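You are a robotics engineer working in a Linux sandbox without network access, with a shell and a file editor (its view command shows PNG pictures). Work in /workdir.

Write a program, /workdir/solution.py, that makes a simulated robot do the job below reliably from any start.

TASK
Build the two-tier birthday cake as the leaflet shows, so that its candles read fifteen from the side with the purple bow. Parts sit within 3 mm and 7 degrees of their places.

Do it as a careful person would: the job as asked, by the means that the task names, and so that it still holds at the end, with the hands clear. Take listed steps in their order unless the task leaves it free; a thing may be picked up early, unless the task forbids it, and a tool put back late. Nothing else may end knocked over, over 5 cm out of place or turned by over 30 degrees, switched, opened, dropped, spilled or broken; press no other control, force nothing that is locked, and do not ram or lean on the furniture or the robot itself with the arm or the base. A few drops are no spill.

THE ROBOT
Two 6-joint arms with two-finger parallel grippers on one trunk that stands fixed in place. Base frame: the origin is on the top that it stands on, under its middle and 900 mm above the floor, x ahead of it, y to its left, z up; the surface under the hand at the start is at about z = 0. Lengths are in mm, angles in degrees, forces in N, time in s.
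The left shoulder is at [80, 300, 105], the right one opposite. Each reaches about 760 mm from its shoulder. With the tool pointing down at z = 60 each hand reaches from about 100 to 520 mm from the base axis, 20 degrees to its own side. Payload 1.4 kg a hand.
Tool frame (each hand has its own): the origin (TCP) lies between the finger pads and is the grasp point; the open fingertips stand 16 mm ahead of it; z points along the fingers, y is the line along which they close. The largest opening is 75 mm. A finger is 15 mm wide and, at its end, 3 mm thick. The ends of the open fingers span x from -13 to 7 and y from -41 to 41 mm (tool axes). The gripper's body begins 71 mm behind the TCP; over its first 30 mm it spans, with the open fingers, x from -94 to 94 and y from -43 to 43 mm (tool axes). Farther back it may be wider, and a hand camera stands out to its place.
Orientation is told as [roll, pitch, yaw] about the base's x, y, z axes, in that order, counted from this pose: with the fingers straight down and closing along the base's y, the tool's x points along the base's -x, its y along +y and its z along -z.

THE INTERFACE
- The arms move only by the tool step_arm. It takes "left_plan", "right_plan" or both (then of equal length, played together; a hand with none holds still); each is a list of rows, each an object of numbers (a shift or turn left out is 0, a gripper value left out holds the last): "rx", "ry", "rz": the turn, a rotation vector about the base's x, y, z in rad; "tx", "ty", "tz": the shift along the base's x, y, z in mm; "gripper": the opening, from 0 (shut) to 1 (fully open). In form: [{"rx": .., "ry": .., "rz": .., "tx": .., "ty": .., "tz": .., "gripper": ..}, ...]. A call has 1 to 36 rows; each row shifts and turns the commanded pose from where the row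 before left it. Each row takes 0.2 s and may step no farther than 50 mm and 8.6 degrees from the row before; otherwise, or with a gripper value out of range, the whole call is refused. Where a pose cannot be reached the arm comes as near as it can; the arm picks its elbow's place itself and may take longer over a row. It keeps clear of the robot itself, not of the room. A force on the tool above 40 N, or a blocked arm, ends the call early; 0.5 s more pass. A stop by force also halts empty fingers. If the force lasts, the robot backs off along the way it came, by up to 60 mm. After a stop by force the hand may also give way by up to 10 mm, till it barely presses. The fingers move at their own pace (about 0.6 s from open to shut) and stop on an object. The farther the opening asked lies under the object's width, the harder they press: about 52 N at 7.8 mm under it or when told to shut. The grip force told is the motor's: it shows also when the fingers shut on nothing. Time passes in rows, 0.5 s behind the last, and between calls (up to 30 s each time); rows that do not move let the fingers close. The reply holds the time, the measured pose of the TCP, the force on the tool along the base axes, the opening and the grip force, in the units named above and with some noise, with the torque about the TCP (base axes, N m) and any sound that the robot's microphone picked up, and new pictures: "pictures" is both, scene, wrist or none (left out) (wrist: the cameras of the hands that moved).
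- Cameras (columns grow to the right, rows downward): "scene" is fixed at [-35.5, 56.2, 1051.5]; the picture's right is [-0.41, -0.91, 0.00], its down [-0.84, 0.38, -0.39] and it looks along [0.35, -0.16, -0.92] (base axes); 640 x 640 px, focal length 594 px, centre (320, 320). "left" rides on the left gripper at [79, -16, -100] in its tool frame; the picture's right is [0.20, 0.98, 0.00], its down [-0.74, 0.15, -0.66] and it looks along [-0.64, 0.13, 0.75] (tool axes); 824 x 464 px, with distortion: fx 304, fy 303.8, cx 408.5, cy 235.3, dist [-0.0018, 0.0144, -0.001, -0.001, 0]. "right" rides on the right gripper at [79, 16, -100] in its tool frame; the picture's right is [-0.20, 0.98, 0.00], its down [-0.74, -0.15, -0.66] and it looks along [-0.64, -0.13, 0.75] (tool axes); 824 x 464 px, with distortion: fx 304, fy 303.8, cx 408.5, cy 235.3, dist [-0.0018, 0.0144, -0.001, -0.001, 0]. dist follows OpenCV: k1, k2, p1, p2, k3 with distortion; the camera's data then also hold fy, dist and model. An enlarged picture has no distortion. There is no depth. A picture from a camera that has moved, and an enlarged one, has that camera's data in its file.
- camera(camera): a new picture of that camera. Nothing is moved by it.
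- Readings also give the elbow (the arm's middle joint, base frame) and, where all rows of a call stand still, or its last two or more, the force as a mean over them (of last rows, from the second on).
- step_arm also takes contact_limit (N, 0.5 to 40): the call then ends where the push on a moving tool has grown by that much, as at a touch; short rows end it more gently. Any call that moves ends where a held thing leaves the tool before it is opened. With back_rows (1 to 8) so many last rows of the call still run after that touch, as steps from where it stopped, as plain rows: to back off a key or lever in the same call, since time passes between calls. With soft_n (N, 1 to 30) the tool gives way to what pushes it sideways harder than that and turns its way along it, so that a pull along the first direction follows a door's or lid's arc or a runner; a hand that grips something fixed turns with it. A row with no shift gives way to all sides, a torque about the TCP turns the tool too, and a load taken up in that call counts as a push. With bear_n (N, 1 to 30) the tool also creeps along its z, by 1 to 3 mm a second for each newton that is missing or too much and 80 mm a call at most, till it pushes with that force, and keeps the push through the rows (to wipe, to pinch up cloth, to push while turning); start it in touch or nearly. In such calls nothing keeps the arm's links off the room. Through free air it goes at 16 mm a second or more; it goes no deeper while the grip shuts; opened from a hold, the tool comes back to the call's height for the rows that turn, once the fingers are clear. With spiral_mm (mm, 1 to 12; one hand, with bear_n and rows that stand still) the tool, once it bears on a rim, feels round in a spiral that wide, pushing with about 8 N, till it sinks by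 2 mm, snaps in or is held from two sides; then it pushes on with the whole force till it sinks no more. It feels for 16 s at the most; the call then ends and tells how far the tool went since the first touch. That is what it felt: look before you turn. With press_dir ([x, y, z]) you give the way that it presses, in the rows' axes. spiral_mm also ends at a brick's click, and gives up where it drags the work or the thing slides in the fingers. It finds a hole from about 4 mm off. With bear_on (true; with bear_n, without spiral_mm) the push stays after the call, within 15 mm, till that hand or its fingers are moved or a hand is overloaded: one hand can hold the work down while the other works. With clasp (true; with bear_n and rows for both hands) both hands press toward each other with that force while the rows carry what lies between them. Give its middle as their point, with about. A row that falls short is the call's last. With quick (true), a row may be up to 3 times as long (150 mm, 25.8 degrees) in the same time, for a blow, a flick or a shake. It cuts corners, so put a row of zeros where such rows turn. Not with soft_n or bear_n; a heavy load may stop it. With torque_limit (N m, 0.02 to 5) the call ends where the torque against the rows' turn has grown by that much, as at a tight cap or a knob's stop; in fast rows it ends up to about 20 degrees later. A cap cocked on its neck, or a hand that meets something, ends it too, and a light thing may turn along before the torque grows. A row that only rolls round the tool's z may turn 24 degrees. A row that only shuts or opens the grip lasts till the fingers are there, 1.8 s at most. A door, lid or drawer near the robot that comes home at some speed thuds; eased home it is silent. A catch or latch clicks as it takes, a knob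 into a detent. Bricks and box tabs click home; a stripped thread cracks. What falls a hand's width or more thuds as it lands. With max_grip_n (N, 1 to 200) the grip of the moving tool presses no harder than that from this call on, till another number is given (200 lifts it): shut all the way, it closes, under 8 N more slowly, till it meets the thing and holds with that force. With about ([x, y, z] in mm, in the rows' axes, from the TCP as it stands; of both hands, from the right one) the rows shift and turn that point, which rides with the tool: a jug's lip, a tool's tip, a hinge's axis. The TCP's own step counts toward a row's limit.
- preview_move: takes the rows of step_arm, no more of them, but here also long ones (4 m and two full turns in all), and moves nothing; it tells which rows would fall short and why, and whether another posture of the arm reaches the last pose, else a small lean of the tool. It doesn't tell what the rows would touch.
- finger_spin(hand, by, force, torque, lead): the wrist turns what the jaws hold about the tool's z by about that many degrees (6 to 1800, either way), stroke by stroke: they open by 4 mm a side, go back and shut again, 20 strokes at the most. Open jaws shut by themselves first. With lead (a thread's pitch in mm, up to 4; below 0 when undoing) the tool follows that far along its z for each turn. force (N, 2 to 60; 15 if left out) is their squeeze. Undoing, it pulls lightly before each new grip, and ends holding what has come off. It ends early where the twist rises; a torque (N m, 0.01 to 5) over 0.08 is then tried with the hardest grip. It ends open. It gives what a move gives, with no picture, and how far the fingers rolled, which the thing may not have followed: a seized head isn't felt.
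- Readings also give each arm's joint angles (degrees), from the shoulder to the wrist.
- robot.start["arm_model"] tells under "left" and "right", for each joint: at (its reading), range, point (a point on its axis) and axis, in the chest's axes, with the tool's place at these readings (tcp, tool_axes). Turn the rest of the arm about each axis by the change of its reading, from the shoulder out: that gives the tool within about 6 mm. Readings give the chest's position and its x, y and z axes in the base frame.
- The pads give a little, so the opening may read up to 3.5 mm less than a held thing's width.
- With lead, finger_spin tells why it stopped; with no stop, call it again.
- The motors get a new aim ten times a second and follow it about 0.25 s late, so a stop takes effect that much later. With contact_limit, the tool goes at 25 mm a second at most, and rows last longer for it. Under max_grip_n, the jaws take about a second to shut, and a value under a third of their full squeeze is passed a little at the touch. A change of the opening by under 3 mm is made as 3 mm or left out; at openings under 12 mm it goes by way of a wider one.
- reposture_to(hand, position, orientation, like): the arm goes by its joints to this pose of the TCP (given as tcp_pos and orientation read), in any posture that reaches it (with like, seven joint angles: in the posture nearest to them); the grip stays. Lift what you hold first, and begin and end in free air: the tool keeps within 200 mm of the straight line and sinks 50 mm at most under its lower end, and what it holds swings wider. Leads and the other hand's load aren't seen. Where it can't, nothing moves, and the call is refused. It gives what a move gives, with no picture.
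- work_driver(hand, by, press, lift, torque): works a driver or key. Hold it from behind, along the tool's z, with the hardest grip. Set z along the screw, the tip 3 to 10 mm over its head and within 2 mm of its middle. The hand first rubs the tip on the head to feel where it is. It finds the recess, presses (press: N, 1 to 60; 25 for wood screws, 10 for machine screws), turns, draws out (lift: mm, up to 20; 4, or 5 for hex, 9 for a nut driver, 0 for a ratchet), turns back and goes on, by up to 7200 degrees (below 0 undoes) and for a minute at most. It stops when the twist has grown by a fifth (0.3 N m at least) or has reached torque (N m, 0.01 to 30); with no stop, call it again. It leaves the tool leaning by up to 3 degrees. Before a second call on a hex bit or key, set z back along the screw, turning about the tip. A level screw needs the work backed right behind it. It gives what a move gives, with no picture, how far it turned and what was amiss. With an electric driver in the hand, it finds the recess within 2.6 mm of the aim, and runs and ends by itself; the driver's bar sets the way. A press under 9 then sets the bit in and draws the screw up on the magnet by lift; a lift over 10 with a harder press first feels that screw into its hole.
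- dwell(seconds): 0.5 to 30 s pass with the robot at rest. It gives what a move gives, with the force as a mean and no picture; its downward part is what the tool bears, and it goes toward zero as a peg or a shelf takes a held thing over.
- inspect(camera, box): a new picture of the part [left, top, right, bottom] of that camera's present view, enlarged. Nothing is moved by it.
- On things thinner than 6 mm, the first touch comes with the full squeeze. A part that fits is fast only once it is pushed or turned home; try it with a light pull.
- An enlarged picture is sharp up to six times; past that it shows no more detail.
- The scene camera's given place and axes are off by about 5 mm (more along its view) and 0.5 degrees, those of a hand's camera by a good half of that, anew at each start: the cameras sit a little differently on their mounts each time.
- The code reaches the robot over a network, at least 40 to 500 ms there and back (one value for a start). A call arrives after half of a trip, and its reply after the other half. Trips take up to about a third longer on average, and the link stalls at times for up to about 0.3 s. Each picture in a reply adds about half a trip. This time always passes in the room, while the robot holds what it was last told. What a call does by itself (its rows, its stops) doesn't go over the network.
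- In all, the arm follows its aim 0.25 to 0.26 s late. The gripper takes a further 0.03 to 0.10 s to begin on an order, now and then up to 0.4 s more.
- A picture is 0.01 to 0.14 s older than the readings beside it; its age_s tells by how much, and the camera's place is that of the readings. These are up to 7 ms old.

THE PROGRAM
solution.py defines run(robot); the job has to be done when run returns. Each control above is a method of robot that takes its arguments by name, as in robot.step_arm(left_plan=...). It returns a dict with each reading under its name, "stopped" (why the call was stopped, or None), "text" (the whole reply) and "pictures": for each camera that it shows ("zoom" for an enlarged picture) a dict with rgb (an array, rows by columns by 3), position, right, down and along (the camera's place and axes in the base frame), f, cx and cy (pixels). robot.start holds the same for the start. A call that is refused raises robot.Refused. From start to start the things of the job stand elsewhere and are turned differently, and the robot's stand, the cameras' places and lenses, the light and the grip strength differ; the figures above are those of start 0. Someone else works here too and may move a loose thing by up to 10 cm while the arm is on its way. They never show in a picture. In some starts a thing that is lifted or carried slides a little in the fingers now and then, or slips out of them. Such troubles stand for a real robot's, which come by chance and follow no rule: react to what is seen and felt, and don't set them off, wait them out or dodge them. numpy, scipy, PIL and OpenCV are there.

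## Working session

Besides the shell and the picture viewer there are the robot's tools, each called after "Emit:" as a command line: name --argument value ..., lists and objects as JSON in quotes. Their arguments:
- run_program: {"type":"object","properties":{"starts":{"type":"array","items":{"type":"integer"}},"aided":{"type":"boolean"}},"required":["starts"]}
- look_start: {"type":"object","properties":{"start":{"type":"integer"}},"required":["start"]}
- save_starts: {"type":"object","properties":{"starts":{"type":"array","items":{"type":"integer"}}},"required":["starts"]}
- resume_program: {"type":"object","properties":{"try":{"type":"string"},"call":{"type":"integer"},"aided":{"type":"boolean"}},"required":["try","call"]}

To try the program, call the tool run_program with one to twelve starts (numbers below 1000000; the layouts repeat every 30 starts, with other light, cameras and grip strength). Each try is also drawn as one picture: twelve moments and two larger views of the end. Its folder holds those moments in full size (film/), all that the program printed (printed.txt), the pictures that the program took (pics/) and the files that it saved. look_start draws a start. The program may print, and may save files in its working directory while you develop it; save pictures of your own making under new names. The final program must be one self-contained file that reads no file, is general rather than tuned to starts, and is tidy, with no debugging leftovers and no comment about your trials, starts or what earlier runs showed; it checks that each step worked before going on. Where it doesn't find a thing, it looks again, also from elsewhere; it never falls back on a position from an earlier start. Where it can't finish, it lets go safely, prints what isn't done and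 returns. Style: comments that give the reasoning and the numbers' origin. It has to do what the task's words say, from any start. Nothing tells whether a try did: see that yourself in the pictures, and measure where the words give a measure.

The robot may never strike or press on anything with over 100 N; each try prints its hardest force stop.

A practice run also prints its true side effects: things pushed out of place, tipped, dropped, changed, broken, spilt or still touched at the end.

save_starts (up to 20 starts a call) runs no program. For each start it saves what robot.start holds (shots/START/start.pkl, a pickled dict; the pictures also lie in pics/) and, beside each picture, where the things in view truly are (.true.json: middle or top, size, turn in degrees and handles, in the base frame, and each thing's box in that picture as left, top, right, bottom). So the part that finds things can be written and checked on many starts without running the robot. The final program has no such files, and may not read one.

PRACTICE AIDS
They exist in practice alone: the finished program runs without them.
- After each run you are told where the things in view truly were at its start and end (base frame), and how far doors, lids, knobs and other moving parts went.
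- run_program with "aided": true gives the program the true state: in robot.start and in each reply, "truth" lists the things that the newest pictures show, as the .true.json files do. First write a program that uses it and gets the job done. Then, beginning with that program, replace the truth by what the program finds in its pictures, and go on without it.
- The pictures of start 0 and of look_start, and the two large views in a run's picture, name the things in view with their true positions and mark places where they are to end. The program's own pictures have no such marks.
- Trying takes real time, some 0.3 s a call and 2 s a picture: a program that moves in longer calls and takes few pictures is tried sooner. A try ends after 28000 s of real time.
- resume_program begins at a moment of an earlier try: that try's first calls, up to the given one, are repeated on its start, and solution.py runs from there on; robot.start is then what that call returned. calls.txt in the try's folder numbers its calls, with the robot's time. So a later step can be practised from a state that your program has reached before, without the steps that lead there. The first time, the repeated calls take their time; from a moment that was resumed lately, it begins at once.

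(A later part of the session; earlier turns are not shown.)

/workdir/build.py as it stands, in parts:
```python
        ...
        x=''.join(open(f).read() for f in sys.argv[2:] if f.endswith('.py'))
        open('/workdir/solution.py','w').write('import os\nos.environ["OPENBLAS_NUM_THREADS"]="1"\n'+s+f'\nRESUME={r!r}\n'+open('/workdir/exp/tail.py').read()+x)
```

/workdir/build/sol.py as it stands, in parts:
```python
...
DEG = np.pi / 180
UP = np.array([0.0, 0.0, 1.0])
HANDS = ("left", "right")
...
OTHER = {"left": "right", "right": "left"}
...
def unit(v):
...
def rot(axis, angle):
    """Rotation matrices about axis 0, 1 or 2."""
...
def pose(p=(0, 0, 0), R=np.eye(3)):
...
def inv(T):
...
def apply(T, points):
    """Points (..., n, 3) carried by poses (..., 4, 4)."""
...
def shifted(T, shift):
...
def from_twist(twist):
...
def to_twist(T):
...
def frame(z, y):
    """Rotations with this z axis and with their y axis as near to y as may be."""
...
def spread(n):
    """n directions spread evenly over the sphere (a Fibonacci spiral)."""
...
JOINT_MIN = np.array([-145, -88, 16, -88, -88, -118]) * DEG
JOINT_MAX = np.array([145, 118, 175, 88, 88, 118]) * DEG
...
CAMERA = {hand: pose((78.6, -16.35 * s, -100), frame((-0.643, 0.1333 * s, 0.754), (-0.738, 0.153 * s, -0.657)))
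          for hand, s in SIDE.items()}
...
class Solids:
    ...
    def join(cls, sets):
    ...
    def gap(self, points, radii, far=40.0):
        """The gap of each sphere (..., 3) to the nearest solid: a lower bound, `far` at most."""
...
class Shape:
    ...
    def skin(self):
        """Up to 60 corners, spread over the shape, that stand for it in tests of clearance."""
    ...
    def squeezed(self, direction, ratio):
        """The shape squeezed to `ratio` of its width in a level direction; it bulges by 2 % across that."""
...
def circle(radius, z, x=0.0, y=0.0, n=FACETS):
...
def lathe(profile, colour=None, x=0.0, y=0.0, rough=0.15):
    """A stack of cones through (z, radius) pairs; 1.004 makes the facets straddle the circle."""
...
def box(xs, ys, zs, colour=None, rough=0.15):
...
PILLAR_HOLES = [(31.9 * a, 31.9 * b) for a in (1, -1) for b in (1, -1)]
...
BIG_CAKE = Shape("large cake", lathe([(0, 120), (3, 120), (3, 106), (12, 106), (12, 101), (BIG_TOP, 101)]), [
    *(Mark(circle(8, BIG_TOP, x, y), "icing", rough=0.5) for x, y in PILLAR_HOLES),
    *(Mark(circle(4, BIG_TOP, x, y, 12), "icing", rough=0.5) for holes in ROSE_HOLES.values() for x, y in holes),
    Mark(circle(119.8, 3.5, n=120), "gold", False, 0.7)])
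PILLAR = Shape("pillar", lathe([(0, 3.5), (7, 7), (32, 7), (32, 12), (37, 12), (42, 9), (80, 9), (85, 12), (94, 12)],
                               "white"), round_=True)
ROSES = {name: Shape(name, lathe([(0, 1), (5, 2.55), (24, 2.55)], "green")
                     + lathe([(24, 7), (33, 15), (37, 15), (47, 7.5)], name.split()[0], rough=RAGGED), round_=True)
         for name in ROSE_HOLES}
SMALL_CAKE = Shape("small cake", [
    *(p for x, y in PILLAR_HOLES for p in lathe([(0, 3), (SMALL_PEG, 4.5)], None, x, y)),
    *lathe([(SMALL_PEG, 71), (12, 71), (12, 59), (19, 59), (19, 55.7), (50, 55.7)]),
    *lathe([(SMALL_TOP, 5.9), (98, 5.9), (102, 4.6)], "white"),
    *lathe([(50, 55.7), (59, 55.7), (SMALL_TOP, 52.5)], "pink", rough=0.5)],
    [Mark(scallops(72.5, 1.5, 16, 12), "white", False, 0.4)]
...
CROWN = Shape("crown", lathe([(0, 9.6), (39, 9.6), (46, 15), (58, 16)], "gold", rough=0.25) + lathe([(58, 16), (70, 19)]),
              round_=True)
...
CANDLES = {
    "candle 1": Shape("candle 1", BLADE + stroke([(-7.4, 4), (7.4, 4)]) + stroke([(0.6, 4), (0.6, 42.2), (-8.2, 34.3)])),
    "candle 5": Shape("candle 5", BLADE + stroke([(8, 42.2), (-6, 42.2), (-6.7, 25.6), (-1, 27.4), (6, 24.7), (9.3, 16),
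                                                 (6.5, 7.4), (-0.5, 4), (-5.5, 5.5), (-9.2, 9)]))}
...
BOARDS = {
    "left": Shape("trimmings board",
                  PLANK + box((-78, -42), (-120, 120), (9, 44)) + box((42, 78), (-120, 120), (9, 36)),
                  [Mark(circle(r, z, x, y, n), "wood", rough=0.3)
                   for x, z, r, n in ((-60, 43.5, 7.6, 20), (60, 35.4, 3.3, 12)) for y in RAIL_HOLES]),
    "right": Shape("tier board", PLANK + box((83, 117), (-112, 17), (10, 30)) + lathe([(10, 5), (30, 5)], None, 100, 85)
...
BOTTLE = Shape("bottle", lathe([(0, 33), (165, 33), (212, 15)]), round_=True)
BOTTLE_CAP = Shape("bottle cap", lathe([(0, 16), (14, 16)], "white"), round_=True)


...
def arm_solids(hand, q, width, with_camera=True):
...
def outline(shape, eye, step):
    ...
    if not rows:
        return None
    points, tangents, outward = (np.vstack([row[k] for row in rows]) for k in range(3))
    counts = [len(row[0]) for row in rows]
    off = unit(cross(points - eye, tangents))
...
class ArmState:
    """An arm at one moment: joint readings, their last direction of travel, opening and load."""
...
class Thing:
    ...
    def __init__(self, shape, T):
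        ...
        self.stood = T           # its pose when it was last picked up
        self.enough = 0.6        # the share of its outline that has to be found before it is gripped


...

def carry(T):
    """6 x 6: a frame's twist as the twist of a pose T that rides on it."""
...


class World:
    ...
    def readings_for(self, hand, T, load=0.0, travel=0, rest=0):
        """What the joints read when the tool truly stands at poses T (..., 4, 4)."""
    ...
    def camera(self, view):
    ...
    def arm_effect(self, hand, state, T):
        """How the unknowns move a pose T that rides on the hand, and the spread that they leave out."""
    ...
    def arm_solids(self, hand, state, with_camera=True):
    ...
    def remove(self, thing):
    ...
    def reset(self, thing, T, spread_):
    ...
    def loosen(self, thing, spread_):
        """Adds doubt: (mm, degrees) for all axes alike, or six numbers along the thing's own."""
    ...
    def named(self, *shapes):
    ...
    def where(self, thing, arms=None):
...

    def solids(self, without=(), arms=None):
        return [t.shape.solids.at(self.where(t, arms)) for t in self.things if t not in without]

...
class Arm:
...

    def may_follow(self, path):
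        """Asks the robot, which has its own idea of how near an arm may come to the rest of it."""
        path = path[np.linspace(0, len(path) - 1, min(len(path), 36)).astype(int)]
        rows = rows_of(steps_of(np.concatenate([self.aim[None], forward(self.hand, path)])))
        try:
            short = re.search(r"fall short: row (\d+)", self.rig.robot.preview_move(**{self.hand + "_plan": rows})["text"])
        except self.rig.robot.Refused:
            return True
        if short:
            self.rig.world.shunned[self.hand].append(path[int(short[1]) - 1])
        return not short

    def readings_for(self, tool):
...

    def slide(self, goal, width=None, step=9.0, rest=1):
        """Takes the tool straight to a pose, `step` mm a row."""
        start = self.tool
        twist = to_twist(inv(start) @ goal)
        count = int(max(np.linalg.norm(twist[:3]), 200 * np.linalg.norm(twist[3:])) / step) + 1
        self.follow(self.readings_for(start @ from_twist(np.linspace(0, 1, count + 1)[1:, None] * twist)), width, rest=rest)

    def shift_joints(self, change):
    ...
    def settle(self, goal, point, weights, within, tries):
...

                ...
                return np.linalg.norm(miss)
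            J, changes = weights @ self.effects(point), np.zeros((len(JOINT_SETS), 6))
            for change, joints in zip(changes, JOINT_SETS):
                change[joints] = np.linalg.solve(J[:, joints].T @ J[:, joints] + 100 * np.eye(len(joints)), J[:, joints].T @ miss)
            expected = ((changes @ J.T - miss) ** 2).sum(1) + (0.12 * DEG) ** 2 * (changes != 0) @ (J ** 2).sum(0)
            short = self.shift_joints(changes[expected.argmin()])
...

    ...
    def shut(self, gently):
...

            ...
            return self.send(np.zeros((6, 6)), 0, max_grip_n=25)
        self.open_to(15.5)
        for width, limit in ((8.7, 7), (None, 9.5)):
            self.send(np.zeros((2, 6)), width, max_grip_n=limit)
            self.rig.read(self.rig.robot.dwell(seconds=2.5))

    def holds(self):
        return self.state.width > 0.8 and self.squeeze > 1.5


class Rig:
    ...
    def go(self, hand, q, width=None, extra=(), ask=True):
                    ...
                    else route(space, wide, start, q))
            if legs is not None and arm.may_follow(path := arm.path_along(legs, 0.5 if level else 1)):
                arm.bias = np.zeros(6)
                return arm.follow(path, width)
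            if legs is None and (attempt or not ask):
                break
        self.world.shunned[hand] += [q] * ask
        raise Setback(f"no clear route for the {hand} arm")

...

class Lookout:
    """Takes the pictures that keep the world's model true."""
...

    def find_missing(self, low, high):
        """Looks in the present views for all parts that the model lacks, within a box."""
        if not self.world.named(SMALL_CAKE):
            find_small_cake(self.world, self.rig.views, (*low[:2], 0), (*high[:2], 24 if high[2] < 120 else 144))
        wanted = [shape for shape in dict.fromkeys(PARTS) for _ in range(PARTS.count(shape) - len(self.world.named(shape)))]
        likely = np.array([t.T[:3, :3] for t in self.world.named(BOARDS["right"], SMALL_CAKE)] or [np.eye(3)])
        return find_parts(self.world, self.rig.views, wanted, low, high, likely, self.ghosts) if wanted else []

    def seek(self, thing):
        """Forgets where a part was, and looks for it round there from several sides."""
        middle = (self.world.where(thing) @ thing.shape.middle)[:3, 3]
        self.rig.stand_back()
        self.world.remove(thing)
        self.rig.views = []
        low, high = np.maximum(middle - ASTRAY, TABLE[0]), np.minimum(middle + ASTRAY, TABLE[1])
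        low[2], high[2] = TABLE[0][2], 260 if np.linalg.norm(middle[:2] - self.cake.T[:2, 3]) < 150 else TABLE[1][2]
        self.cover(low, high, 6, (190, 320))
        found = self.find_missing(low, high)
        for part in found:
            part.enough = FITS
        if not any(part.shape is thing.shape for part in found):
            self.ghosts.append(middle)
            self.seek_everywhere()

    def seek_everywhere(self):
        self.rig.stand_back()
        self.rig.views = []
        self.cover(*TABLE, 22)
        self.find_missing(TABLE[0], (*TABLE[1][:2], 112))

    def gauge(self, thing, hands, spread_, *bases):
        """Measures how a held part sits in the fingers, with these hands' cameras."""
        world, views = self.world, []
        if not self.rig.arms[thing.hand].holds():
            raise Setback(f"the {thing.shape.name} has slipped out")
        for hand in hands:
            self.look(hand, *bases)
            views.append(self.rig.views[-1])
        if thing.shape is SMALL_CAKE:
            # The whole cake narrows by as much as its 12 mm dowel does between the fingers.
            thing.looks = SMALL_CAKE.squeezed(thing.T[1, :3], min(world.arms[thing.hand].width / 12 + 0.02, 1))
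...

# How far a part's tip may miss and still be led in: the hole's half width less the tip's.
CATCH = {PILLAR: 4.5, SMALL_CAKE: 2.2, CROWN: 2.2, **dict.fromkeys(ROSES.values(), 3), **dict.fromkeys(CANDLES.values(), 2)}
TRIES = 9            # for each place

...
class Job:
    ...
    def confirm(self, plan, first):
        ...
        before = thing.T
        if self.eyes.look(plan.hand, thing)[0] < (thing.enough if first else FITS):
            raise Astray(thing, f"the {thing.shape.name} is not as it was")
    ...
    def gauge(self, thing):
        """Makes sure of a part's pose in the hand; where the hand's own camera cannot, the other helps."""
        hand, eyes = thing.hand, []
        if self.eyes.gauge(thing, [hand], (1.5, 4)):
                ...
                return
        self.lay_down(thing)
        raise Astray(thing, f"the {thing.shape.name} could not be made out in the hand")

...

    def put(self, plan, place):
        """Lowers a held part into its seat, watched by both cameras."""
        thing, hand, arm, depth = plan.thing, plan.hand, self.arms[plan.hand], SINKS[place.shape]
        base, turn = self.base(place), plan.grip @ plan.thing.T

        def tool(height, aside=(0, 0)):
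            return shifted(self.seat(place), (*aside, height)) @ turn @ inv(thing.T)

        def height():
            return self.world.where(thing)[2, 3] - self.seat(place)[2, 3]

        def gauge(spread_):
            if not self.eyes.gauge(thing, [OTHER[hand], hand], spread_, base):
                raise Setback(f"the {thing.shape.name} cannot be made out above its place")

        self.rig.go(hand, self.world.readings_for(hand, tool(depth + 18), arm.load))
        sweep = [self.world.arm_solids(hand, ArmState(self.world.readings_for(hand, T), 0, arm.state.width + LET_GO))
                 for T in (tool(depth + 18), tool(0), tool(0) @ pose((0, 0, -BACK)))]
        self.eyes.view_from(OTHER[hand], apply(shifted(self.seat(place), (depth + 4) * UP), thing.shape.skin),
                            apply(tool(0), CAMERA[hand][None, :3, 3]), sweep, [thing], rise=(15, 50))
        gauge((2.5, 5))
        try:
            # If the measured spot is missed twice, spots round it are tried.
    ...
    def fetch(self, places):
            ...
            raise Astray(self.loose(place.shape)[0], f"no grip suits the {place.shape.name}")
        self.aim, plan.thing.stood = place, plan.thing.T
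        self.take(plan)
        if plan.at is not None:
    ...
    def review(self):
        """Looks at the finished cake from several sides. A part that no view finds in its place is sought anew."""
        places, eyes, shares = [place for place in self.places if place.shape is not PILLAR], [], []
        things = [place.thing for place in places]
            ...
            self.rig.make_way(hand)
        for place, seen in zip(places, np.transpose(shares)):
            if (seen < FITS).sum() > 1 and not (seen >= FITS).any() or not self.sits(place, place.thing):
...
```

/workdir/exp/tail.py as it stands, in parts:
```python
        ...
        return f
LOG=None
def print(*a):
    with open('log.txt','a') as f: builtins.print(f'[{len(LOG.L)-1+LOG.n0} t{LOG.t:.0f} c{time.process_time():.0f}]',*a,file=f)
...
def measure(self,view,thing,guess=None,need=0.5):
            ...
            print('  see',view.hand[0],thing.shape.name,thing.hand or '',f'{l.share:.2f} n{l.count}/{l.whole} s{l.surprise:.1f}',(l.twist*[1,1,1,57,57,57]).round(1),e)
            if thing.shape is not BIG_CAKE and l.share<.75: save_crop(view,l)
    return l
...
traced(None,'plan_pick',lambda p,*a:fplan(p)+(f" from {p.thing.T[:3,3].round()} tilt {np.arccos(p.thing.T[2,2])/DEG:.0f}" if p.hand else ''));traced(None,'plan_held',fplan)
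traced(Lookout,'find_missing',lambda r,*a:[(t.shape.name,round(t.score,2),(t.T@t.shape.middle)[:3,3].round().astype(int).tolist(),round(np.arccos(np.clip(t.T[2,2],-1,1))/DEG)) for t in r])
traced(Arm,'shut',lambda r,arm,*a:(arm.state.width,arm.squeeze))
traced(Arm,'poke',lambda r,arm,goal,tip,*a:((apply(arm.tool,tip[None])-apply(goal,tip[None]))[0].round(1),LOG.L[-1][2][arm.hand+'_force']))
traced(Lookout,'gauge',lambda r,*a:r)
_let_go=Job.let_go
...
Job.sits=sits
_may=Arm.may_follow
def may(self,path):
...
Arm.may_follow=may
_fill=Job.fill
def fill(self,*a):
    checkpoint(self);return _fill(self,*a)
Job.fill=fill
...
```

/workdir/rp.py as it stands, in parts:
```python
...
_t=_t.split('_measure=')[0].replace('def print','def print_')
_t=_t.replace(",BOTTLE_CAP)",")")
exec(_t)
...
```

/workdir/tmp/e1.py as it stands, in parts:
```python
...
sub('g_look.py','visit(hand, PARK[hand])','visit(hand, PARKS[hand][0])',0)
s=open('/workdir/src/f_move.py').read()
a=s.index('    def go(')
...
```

```bash
cd /workdir; cp -r src src_bak_1600; python3 - <<'E'
from ed import sub
# ---- the filter: doubt of a held part's tip
sub('c_vision.py','''    def solids(self, without=(), arms=None):
''','''    def tip_doubt(self, thing, base):
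        """The spread (mm) of a held part's origin across its axis, against a thing that stands."""
        T = self.where(thing)
        effect = self.arm_effect(thing.hand, self.arms[thing.hand], T)[0]
        effect[:, thing.index] += carry(inv(thing.shape.middle))
        effect[:, base.index] -= carry(inv(base.T @ base.shape.middle) @ T)
        return np.sqrt(np.linalg.eigvalsh(effect[:2] @ self.P @ effect[:2].T).max())

    def solids(self, without=(), arms=None):
''')
sub('c_vision.py','''        self.enough = 0.6        # the share of its outline that has to be found before it is gripped
''','''        self.score = 1.0         # how well the pictures bore it out when it was found
        self.sought = False      # whether that was from close by
''')
# ---- moving
sub('f_move.py','''        """Asks the robot, which has its own idea of how near an arm may come to the rest of it."""
''','''        """Asks the robot, which has its own idea of how near an arm may come to the rest of it.

        Gives the first posture that it would not reach, or None.
        """
''')
sub('f_move.py','def may_follow(self, path):','def first_barred(self, path):')
sub('f_move.py','''            return True
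        if short:
            self.rig.world.shunned[self.hand].append(path[int(short[1]) - 1])
        return not short
''','''            return None
        return path[int(short[1]) - 1] if short else None
''')
sub('f_move.py','''    def slide(self, goal, width=None, step=9.0, rest=1):
        """Takes the tool straight to a pose, `step` mm a row."""
''','''    def slide(self, goal, width=None, step=9.0):
        """Takes the tool straight to a pose, `step` mm a row; the other arm makes way if need be."""
''')
sub('f_move.py','''        self.follow(self.readings_for(start @ from_twist(np.linspace(0, 1, count + 1)[1:, None] * twist)), width, rest=rest)
''','''        path = self.readings_for(start @ from_twist(np.linspace(0, 1, count + 1)[1:, None] * twist))
        if joint_room(path).min() < min(joint_room(self.state.q), 0) - DEG:
            raise Setback(f"the {self.hand} arm would pass a joint's limit")
        if self.first_barred(path) is not None:
            self.rig.make_way(OTHER[self.hand])
        self.follow(path, width)
''')
sub('f_move.py','''            if legs is not None and arm.may_follow(path := arm.path_along(legs, 0.5 if level else 1)):
                arm.bias = np.zeros(6)
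                return arm.follow(path, width)
            if legs is None and (attempt or not ask):
                break
''','''            if legs is not None:
                path = arm.path_along(legs, 0.5 if level else 1)
                if (barred := arm.first_barred(path)) is None:
                    arm.bias = np.zeros(6)
                    return arm.follow(path, width)
                self.world.shunned[hand].append(barred)
            elif attempt or not ask:
                break
''')
sub('f_move.py','''            J, changes = weights @ self.effects(point), np.zeros((len(JOINT_SETS), 6))
''','''            J, changes = weights @ self.effects(point), np.zeros((len(JOINT_SETS), 6))
            least, most = np.minimum(JOINT_MIN + 2 * DEG - self.state.q, 0), np.maximum(JOINT_MAX - 2 * DEG - self.state.q, 0)
''')
sub('f_move.py','''            expected = ((changes @ J.T - miss)''','''            changes = np.clip(changes, least, most)
            expected = ((changes @ J.T - miss)''')
s=open('src/f_move.py').read()
a=s.index('        self.open_to(15.5)');b=s.index('    def holds')
s=s[:a]+'''        self.open_to(15.5)
        for width, limit in ((8.5, 5), (None, 9.5)):
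            # The cake gives in a jerk, which the robot may take for its leaving the fingers.
            with contextlib.suppress(Setback):
                self.send(np.zeros((2, 6)), width, max_grip_n=limit)
            self.rig.read(self.rig.robot.dwell(seconds=2.5))

'''+s[b:]
open('src/f_move.py','w').write(s)

# ---- looking
s=open('src/g_look.py').read()
a=s.index('    def find_missing');b=s.index('    def seek_everywhere')
s=s[:a]+'''    def find_missing(self, low, high):
        """Looks in the present views for all parts that the model lacks, within a box."""
        known = list(self.world.things)
        if not self.world.named(SMALL_CAKE):
            find_small_cake(self.world, self.rig.views, (*low[:2], 0), (*high[:2], 24 if high[2] < 120 else 144))
        wanted = [shape for shape in dict.fromkeys(PARTS) for _ in range(PARTS.count(shape) - len(self.world.named(shape)))]
        likely = np.array([t.T[:3, :3] for t in self.world.named(BOARDS["right"], SMALL_CAKE)] or [np.eye(3)])
        if wanted:
            find_parts(self.world, self.rig.views, wanted, low, high, likely, self.ghosts)
        return [thing for thing in self.world.things if thing not in known]

    def look_round(self, things, count, measure=True, **options):
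        """Takes pictures of things from several sides, with both hands if they get there. Gives the shares."""
        points = np.vstack([apply(self.world.where(t), t.shape.skin[:max(40 // len(things), 8)]) for t in things])
        near, far = HANDS[::1 if points[:, 1].mean() > -60 else -1]
        eyes, shares = [], []
        for hand in (near, near, far, far, near, near):
            if len(eyes) < count:
                with contextlib.suppress(Setback):
                    self.rig.make_way(OTHER[hand])
                if self.view_from(hand, points, eyes, without=things, **options):
                    shares.append(self.look(hand, *things * measure))
                    eyes.append(self.world.camera(self.rig.views[-1])[:3, 3])
        return shares

    def seek(self, thing):
        """Forgets where a part was, and looks for it: right there, then round there, then everywhere."""
        middle = (self.world.where(thing) @ thing.shape.middle)[:3, 3]
        self.rig.stand_back()
        self.rig.views = []
        self.look_round([thing], 4, False, rise=(25, 65))
        found = [thing]
        for reach in (40, ASTRAY):
            low, high = np.maximum(middle - reach, TABLE[0]), np.minimum(middle + reach, TABLE[1])
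            low[2], high[2] = TABLE[0][2], 280 if np.linalg.norm(middle[:2] - self.cake.T[:2, 3]) < 150 else TABLE[1][2]
            if reach == ASTRAY:
                self.cover(low, high, 6, (190, 320))
            for part in found:
                self.world.remove(part)
            found = self.find_missing(low, high)
            for part in found:
                part.sought = True
            if any(part.shape is thing.shape and part.score > SURE for part in found):
                return
        if not any(part.shape is thing.shape for part in found):
            self.ghosts.append(middle)
            self.seek_everywhere()

'''+s[b:]
a=s.index('    def gauge(')
s=s[:a]+'''    def gauge(self, thing, hands, spread_, *bases, wide=True):
        """Measures how a held part sits in the fingers, with these hands' cameras.

        Gives the colours that were made out; none if the part was not. wide: it may have swung far.
        """
        world, views = self.world, []
        if not self.rig.arms[thing.hand].holds():
            raise Setback(f"the {thing.shape.name} has slipped out")
        for hand in hands:
            self.look(hand, *bases)
            views.append(self.rig.views[-1])
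        if thing.shape is SMALL_CAKE:
            # The whole cake narrows by as much as its 12 mm dowel does between the fingers.
            thing.looks = SMALL_CAKE.squeezed(thing.T[1, :3], min(world.arms[thing.hand].width / 12 + 0.02, 1))
        world.loosen(thing, spread_)
        fits = [(view, lines) for view in views for lines in [world.fit(view, thing)] if lines is not None]
        if wide and rate(thing, fits)[0] < FITS_WELL:
            fits = self.refind(thing, views, fits)
        share, colours = rate(thing, fits)
        if share < FITS:
            return set()
        for view, lines in fits:
            world.measure(view, thing, lines.T, FITS)
        return colours

    def refind(self, thing, views, fits):
        """Tries other poses for a held part, and moves it to one that fits clearly better. Gives the fits.

        It may have slid, or swung about the line along which the fingers close; a rose's round
        head may have rolled any way.
        """
        world, held, doubt = self.world, thing.T, self.world.P[thing.index].copy()
        poses = [pose(R=rot(1, swing * DEG)) @ held for swing in (0, 20, -20, 45, -45, 70, -70)]
        if thing.shape in ROSES.values():
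            head = pose((0, 0, STATIONS[thing.shape][0][0]))
            poses += list(held @ head @ pose(R=frame(spread(60), (0.36, 0.48, 0.8))) @ inv(head))
        best, colours = (max(rate(thing, fits)[0], FITS), None, fits), set(thing.shape.samples)
        for T in poses:
            world.reset(thing, T, (3.5, 9))
            others = line_up(world, views, thing)[1]
            share, seen = rate(thing, others)
            # A pose that hides what would tell against it is no evidence.
            share -= 0.03 if T is poses[0] else 0.15 if seen >= colours else 1
            best = max(best, (share, thing.T, others), key=lambda option: option[0])
        if best[1] is None:
            thing.T, world.P[thing.index], world.P[:, thing.index] = held, doubt, doubt.T
        else:
            world.reset(thing, best[1], (2, 5))
        return best[2]
'''
s=s.replace('''class Lookout:''','''def rate(thing, fits):
    """How well a thing fits in some views, at best as well as its worst colour; and the colours seen."""
    found = {colour: max(lines.found.get(colour, -1) for _, lines in fits) for colour in thing.shape.samples if fits}
    found = {colour: share for colour, share in found.items() if share >= 0}
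    return (min(np.mean([lines.share for _, lines in fits]), *found.values()) if found else 0), set(found)


class Lookout:''')
open('src/g_look.py','w').write(s)

open('src/g_put.py','w').write('''# ---------------------------------------------------------------- fitting a part into its seat

# How far a part's tip may miss and still be led in: the hole's half width less the tip's.
CATCH = {PILLAR: 4.5, SMALL_CAKE: 2.2, CROWN: 2.2, **dict.fromkeys(ROSES.values(), 3), **dict.fromkeys(CANDLES.values(), 2)}


class Fitting:
    """The way of a held part into its seat, watched by both cameras."""

    def __init__(self, eyes, plan, base, local):
        """The seat is the pose `local` on the thing `base`."""
        self.eyes, self.world, self.base, self.local = eyes, eyes.world, base, local
        self.thing, self.hand, self.arm = plan.thing, plan.hand, eyes.rig.arms[plan.hand]
        self.depth, self.catch, self.name = SINKS[plan.thing.shape], CATCH[plan.thing.shape], plan.thing.shape.name
        self.planned, self.turn = plan.thing.T, plan.grip @ plan.thing.T     # the turn it goes in with
        self.sides = []          # the places from which the other camera has looked
        # The small cake hides most of the large one, so the pillars serve as landmarks too.
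        self.marks = [base] + self.world.named(PILLAR) * (plan.thing.shape is SMALL_CAKE)

    @property
    def seat(self):
        return self.base.T @ self.local

    def tool(self, height, aside=(0, 0)):
        """The tool's pose with the part so far above its seat."""
        return shifted(self.seat, (*aside, height)) @ self.turn @ inv(self.thing.T)

    def height(self):
        return self.world.where(self.thing)[2, 3] - self.seat[2, 3]

    def way(self):
        """Readings on the way down, and on the way out without the part."""
        tools = [self.tool(self.depth + 18), self.tool(self.depth / 2), self.tool(0), self.tool(0) @ pose((0, 0, -BACK))]
        return self.world.readings_for(self.hand, np.array(tools), self.arm.load)

    def rise_to(self, height):
        self.arm.slide(shifted(self.arm.tool, (height - self.height()) * UP))

    def change_side(self):
        """Takes the other camera to a new side of the seat, out of this arm's way; tells whether it got there."""
        sweep = [self.world.arm_solids(self.hand, ArmState(q, 0, self.arm.state.width + LET_GO)) for q in self.way()]
        points = np.vstack([self.thing.shape.skin, np.outer(np.linspace(-4, self.depth / 2, 20), UP)])
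        before = self.sides + [apply(self.tool(0), CAMERA[self.hand][None, :3, 3])[0]]
        moved = self.eyes.view_from(OTHER[self.hand], apply(shifted(self.seat, (self.depth + 6) * UP), points),
                                    before, sweep, [self.thing], rise=(10, 42))
        self.sides.append((self.world.tool(OTHER[self.hand]) @ CAMERA[OTHER[self.hand]])[:3, 3])
        return moved

    def gauge(self, spread_, wide=True):
        return self.eyes.gauge(self.thing, [OTHER[self.hand], self.hand], spread_, *self.marks, wide=wide)

    def sight(self, spread_, sides):
        """Measures the part, from so many more sides if need be, till its tip is known to a quarter of the catch."""
        seen = self.gauge(spread_)
        for _ in range(sides):
            if seen and self.world.tip_doubt(self.thing, self.base) < self.catch / 4 or not self.change_side():
                break
            seen = self.gauge((0.1, 0.2))
        if not seen:
            raise Setback(f"the {self.name} cannot be made out above its place")
        space = Space(self.world, self.hand, [self.thing], [])
        if (np.linalg.norm(to_twist(inv(self.planned) @ self.thing.T)[3:]) > 12 * DEG
                or space.gap(self.way(), self.arm.state.width + LET_GO).min() < GRAZE - 2):
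            raise Setback(f"the {self.name} sits otherwise in the fingers than was planned for")

    def run(self):
        """Ends with the part ready to be let go; after a setback it is held well above its seat."""
        self.eyes.rig.go(self.hand, self.way()[0])
        self.change_side()
        self.sight((2.5, 5), 0 if self.gauge((2.5, 5)) else 2)
        try:
            self.perch() if self.thing.shape is SMALL_CAKE else self.plug()
        except Setback:
            self.rise_to(max(self.depth + 18, self.height()))
            raise

    def plug(self):
        """Pokes the part into its hole. If the measured spot is missed twice, spots round it are tried."""
        spread_ = (0.3, 0.6)
        for aside in np.vstack([np.zeros((2, 2)), circle(0.8 * self.catch, 0, n=5)[[0, 2, 4, 1, 3], :2]]):
            self.arm.slide(self.tool(self.depth + 6, aside))
            self.sight(spread_, 2 * (len(self.sides) < 5))
            self.arm.poke(self.tool(self.depth, aside), self.thing.T[:3, 3], 20, self.catch / 3)
            if self.sink():
                return
            self.rise_to(self.depth + 5)
            spread_ = (1, 2.5)
        self.world.shunned[self.hand].append(self.arm.state.q)
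        raise Setback(f"the {self.name} does not find its way in")

    def sink(self):
        """Lowers the part as far as it goes; tells whether that is far enough for it to drop home."""
        enough = max(self.depth - 12, 3.5)
        # Short steps keep the push under 7 N, should the part stand on the hole's rim.
        while self.depth - 3 > (before := self.height()) > 1:
            self.arm.slide(self.tool(max(before - (6 if before > self.depth - 8 else 10), -3)), step=4)
            if self.height() > before - 2:
                break
        # The hand also sinks when the part slides between the fingers.
        if self.height() > enough or not self.gauge((2, 3), wide=False) or self.height() > enough:
            return False
        if self.height() > 1.5:
            self.rise_to(max(self.height() - 10, -4))
        return True

    def perch(self):
        """Stands the small cake on the pillars' heads.

        Squeezed, its pegs stand some 5 mm inside their holes along the fingers' line, and spring into
        them when it is let go. That evens out 2 mm along this line, but nothing across it.
        """
        pegs = np.array([(x, y, 0) for x, y in PILLAR_HOLES])
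        # What is good enough grows with each try, from half of the catch to all of it.
        for within in np.linspace(0.55, 1, 6) * self.catch:
            self.arm.slide(self.tool(self.depth + 6))
            self.sight((0.5, 1), 2 * (len(self.sides) < 4))
            self.arm.poke(self.tool(self.depth), self.thing.T[:3, 3], 45, self.catch / 3)
            seen = self.gauge((0.7, 1), wide=False)
            misses = (apply(self.world.where(self.thing), pegs) - apply(self.seat, pegs)) * (1, 1, 0)
            line = unit(self.arm.tool[:3, 1] * (1, 1, 0))
            misses -= line * np.clip(misses.mean(0) @ line, -2, 2)
            if seen and np.linalg.norm(misses, axis=1).max() < within and self.height() < self.depth + 2.5:
                return
            self.rise_to(self.depth + 5)
        raise Setback(f"the {self.name} cannot be stood true on the pillars")
''')
sub('g_put.py','''        self.sight((2.5, 5), 0 if self.gauge((2.5, 5)) else 2)
''','''        self.sight((2.5, 5), 2)
''')

# ---- the job
s=open('src/h_job.py').read()
a=s.index("# How far a part's tip");b=s.index('TRIES =')
s=s[:a]+s[b:]
s=s.replace('TRIES = 9  ','TRIES = 12 ')
a=s.index('    def put(self');b=s.index('    def carry(')
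s=s[:a]+'''    def put(self, plan, place):
        """Fits a held part into its seat, lets it go, and checks that it sits."""
        thing, hand, base = plan.thing, plan.hand, self.base(place)
        Fitting(self.eyes, plan, base, place.local).run()
        self.let_go(thing)
        # Let go, the part drops home and rights itself; the small cake may also stay up on the pillars.
        T = self.seat(place) @ pose(R=rot(2, to_twist(inv(self.seat(place)) @ thing.T)[5] * thing.shape.round))
        if thing.shape is SMALL_CAKE:
            self.world.reset(thing, shifted(T, 3 * UP), (1.5, 1.5, 4, 3, 3, 2))
        else:
            self.world.reset(thing, T, (1, 1, 3, 2, 2, 2))
        shares = [self.eyes.look(camera, base, thing)[1] for camera in (OTHER[hand], hand)]
        if not any(share >= FITS for share in shares):
            raise Astray(thing, f"the {thing.shape.name} is not seen in its place")
        if not self.sits(place, thing):
            # One view tells little of depth, and taking a part out again has its own risks.
            self.world.loosen(thing, (2, 3))
            self.eyes.look_round([thing], 3, rise=(15, 50))
        if not self.sits(place, thing):
            raise Setback(f"the {thing.shape.name} does not sit right")

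'''+s[b:]
a=s.index('        hand, eyes = thing.hand, []');b=s.index('        self.lay_down(thing)\n        raise Astray(thing, f"the {thing.shape.name} could not be made out')
s=s[:a]+'''        hand, eyes, colours = thing.hand, [], set(thing.shape.samples)
        if self.eyes.gauge(thing, [hand], (1.5, 4)) >= colours:
            return
        for _ in range(3):
            eyes.append(self.world.camera(self.rig.views[-1 - bool(eyes)])[:3, 3])
            seen = self.eyes.view_from(OTHER[hand], apply(self.world.where(thing), thing.shape.skin), eyes, without=[thing], rise=(5, 60))
            found = self.eyes.gauge(thing, [OTHER[hand]] * seen + [hand], (1.5, 4))
            # Where the other hand does not get to, what could be checked has to do for now.
            if found >= colours or found and not seen:
                return
        if found:
            return
'''+s[b:]
s=s.replace("(thing.enough if first else FITS)","(FITS_WELL if first and not thing.sought else FITS)")
a=s.index("        places, eyes, shares = [place for place in self.places if place.shape is not PILLAR]");b=s.index("        for place, seen in zip(places, np.transpose(shares)):")
s=s[:a]+'''        places = [place for place in self.places if place.shape is not PILLAR]
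        for place in places:
            self.world.loosen(place.thing, (1, 2))
        shares = self.eyes.look_round([place.thing for place in places], 4, distance=(230, 330), rise=(10, 45))
'''+s[b:]
s=s.replace('''        self.aim, plan.thing.stood = place, plan.thing.T
''','''        if plan.thing.score < SURE and not plan.thing.sought:
            return self.eyes.seek(plan.thing)
        self.aim, plan.thing.stood = place, plan.thing.T
''')
open('src/h_job.py','w').write(s)
sub('b_shapes.py','BOTTLE_CAP = Shape("bottle cap", lathe([(0, 16), (14, 16)], "white"), round_=True)\n','')
for f in ('exp/tail.py','dv.py'):
    t=open(f).read().replace(',BOTTLE_CAP)',')');open(f,'w').write(t)
t=open('exp/tail.py').read()
a=t.index('_may=Arm.may_follow');b=t.index('_fill=Job.fill')
t=t[:a]+'''_may=Arm.first_barred
def may(self,path):
    r=_may(self,path)
    if r is not None: print('refused',self.hand,(r/DEG).round(),LOG.L[-1][2]['text'].split('(')[-1][:80])
    return r
Arm.first_barred=may
'''+t[b:]
t=t.replace("traced(Lookout,'gauge',lambda r,*a:r)","traced(Lookout,'gauge',lambda r,e,t,h,sp,*b:(''.join(sorted(c[0] for c in r)) or 'FAIL')+(' doubt %.2f'%e.world.tip_doubt(t,b[0]) if b else ''));traced(Lookout,'refind',lambda r,e,t,*a:round(float(rate(t,r)[0]),2));traced(Lookout,'seek',lambda r,e,t:t.shape.name);traced(Fitting,'change_side',lambda r,*a:r)")
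t=t.replace("round(t.score,2)","round(float(t.score),2)")
t=t.replace("    checkpoint(self);return _fill(self,*a)","    if LOG.t>T_CAP: raise TimeoutError('time cap')\n    checkpoint(self);return _fill(self,*a)")
t=t.replace("LOG=None\n","LOG=None;T_CAP=3000\n",1)
t=t.replace("if thing.shape is not BIG_CAKE and l.share<.75: save_crop(view,l)","if thing.shape is not BIG_CAKE and (l.share<.75 or thing.shape is SMALL_CAKE and (thing.hand or c[2]>150)): save_crop(view,l)")
open('exp/tail.py','w').write(t)
open('exp/noroses.py','w').write('''
T_CAP=1300
_init=Job.__init__
def init(self,robot):
    _init(self,robot);self.places=[p for p in self.places if p.step!=3]
Job.__init__=init
''')
E
grep -n "BOTTLE_CAP\|may_follow\|\.enough\|rest=" src/*.py rp.py; python3 build.py dev exp/noroses.py; python3 -c "import solution"; python3 -m pyflakes build/sol.py 2>&1 | head
```

```text
src/c_vision.py:299:    def slip(self, hand, q, load, travel=0, rest=0):
src/c_vision.py:315:    def readings_for(self, hand, T, load=0.0, travel=0, rest=0):
src/f_move.py:82:    def follow(self, path, width=None, rest=1):
rp.py:6:_t=_t.replace(",BOTTLE_CAP)",")")
python3.13: No module named pyflakes
```

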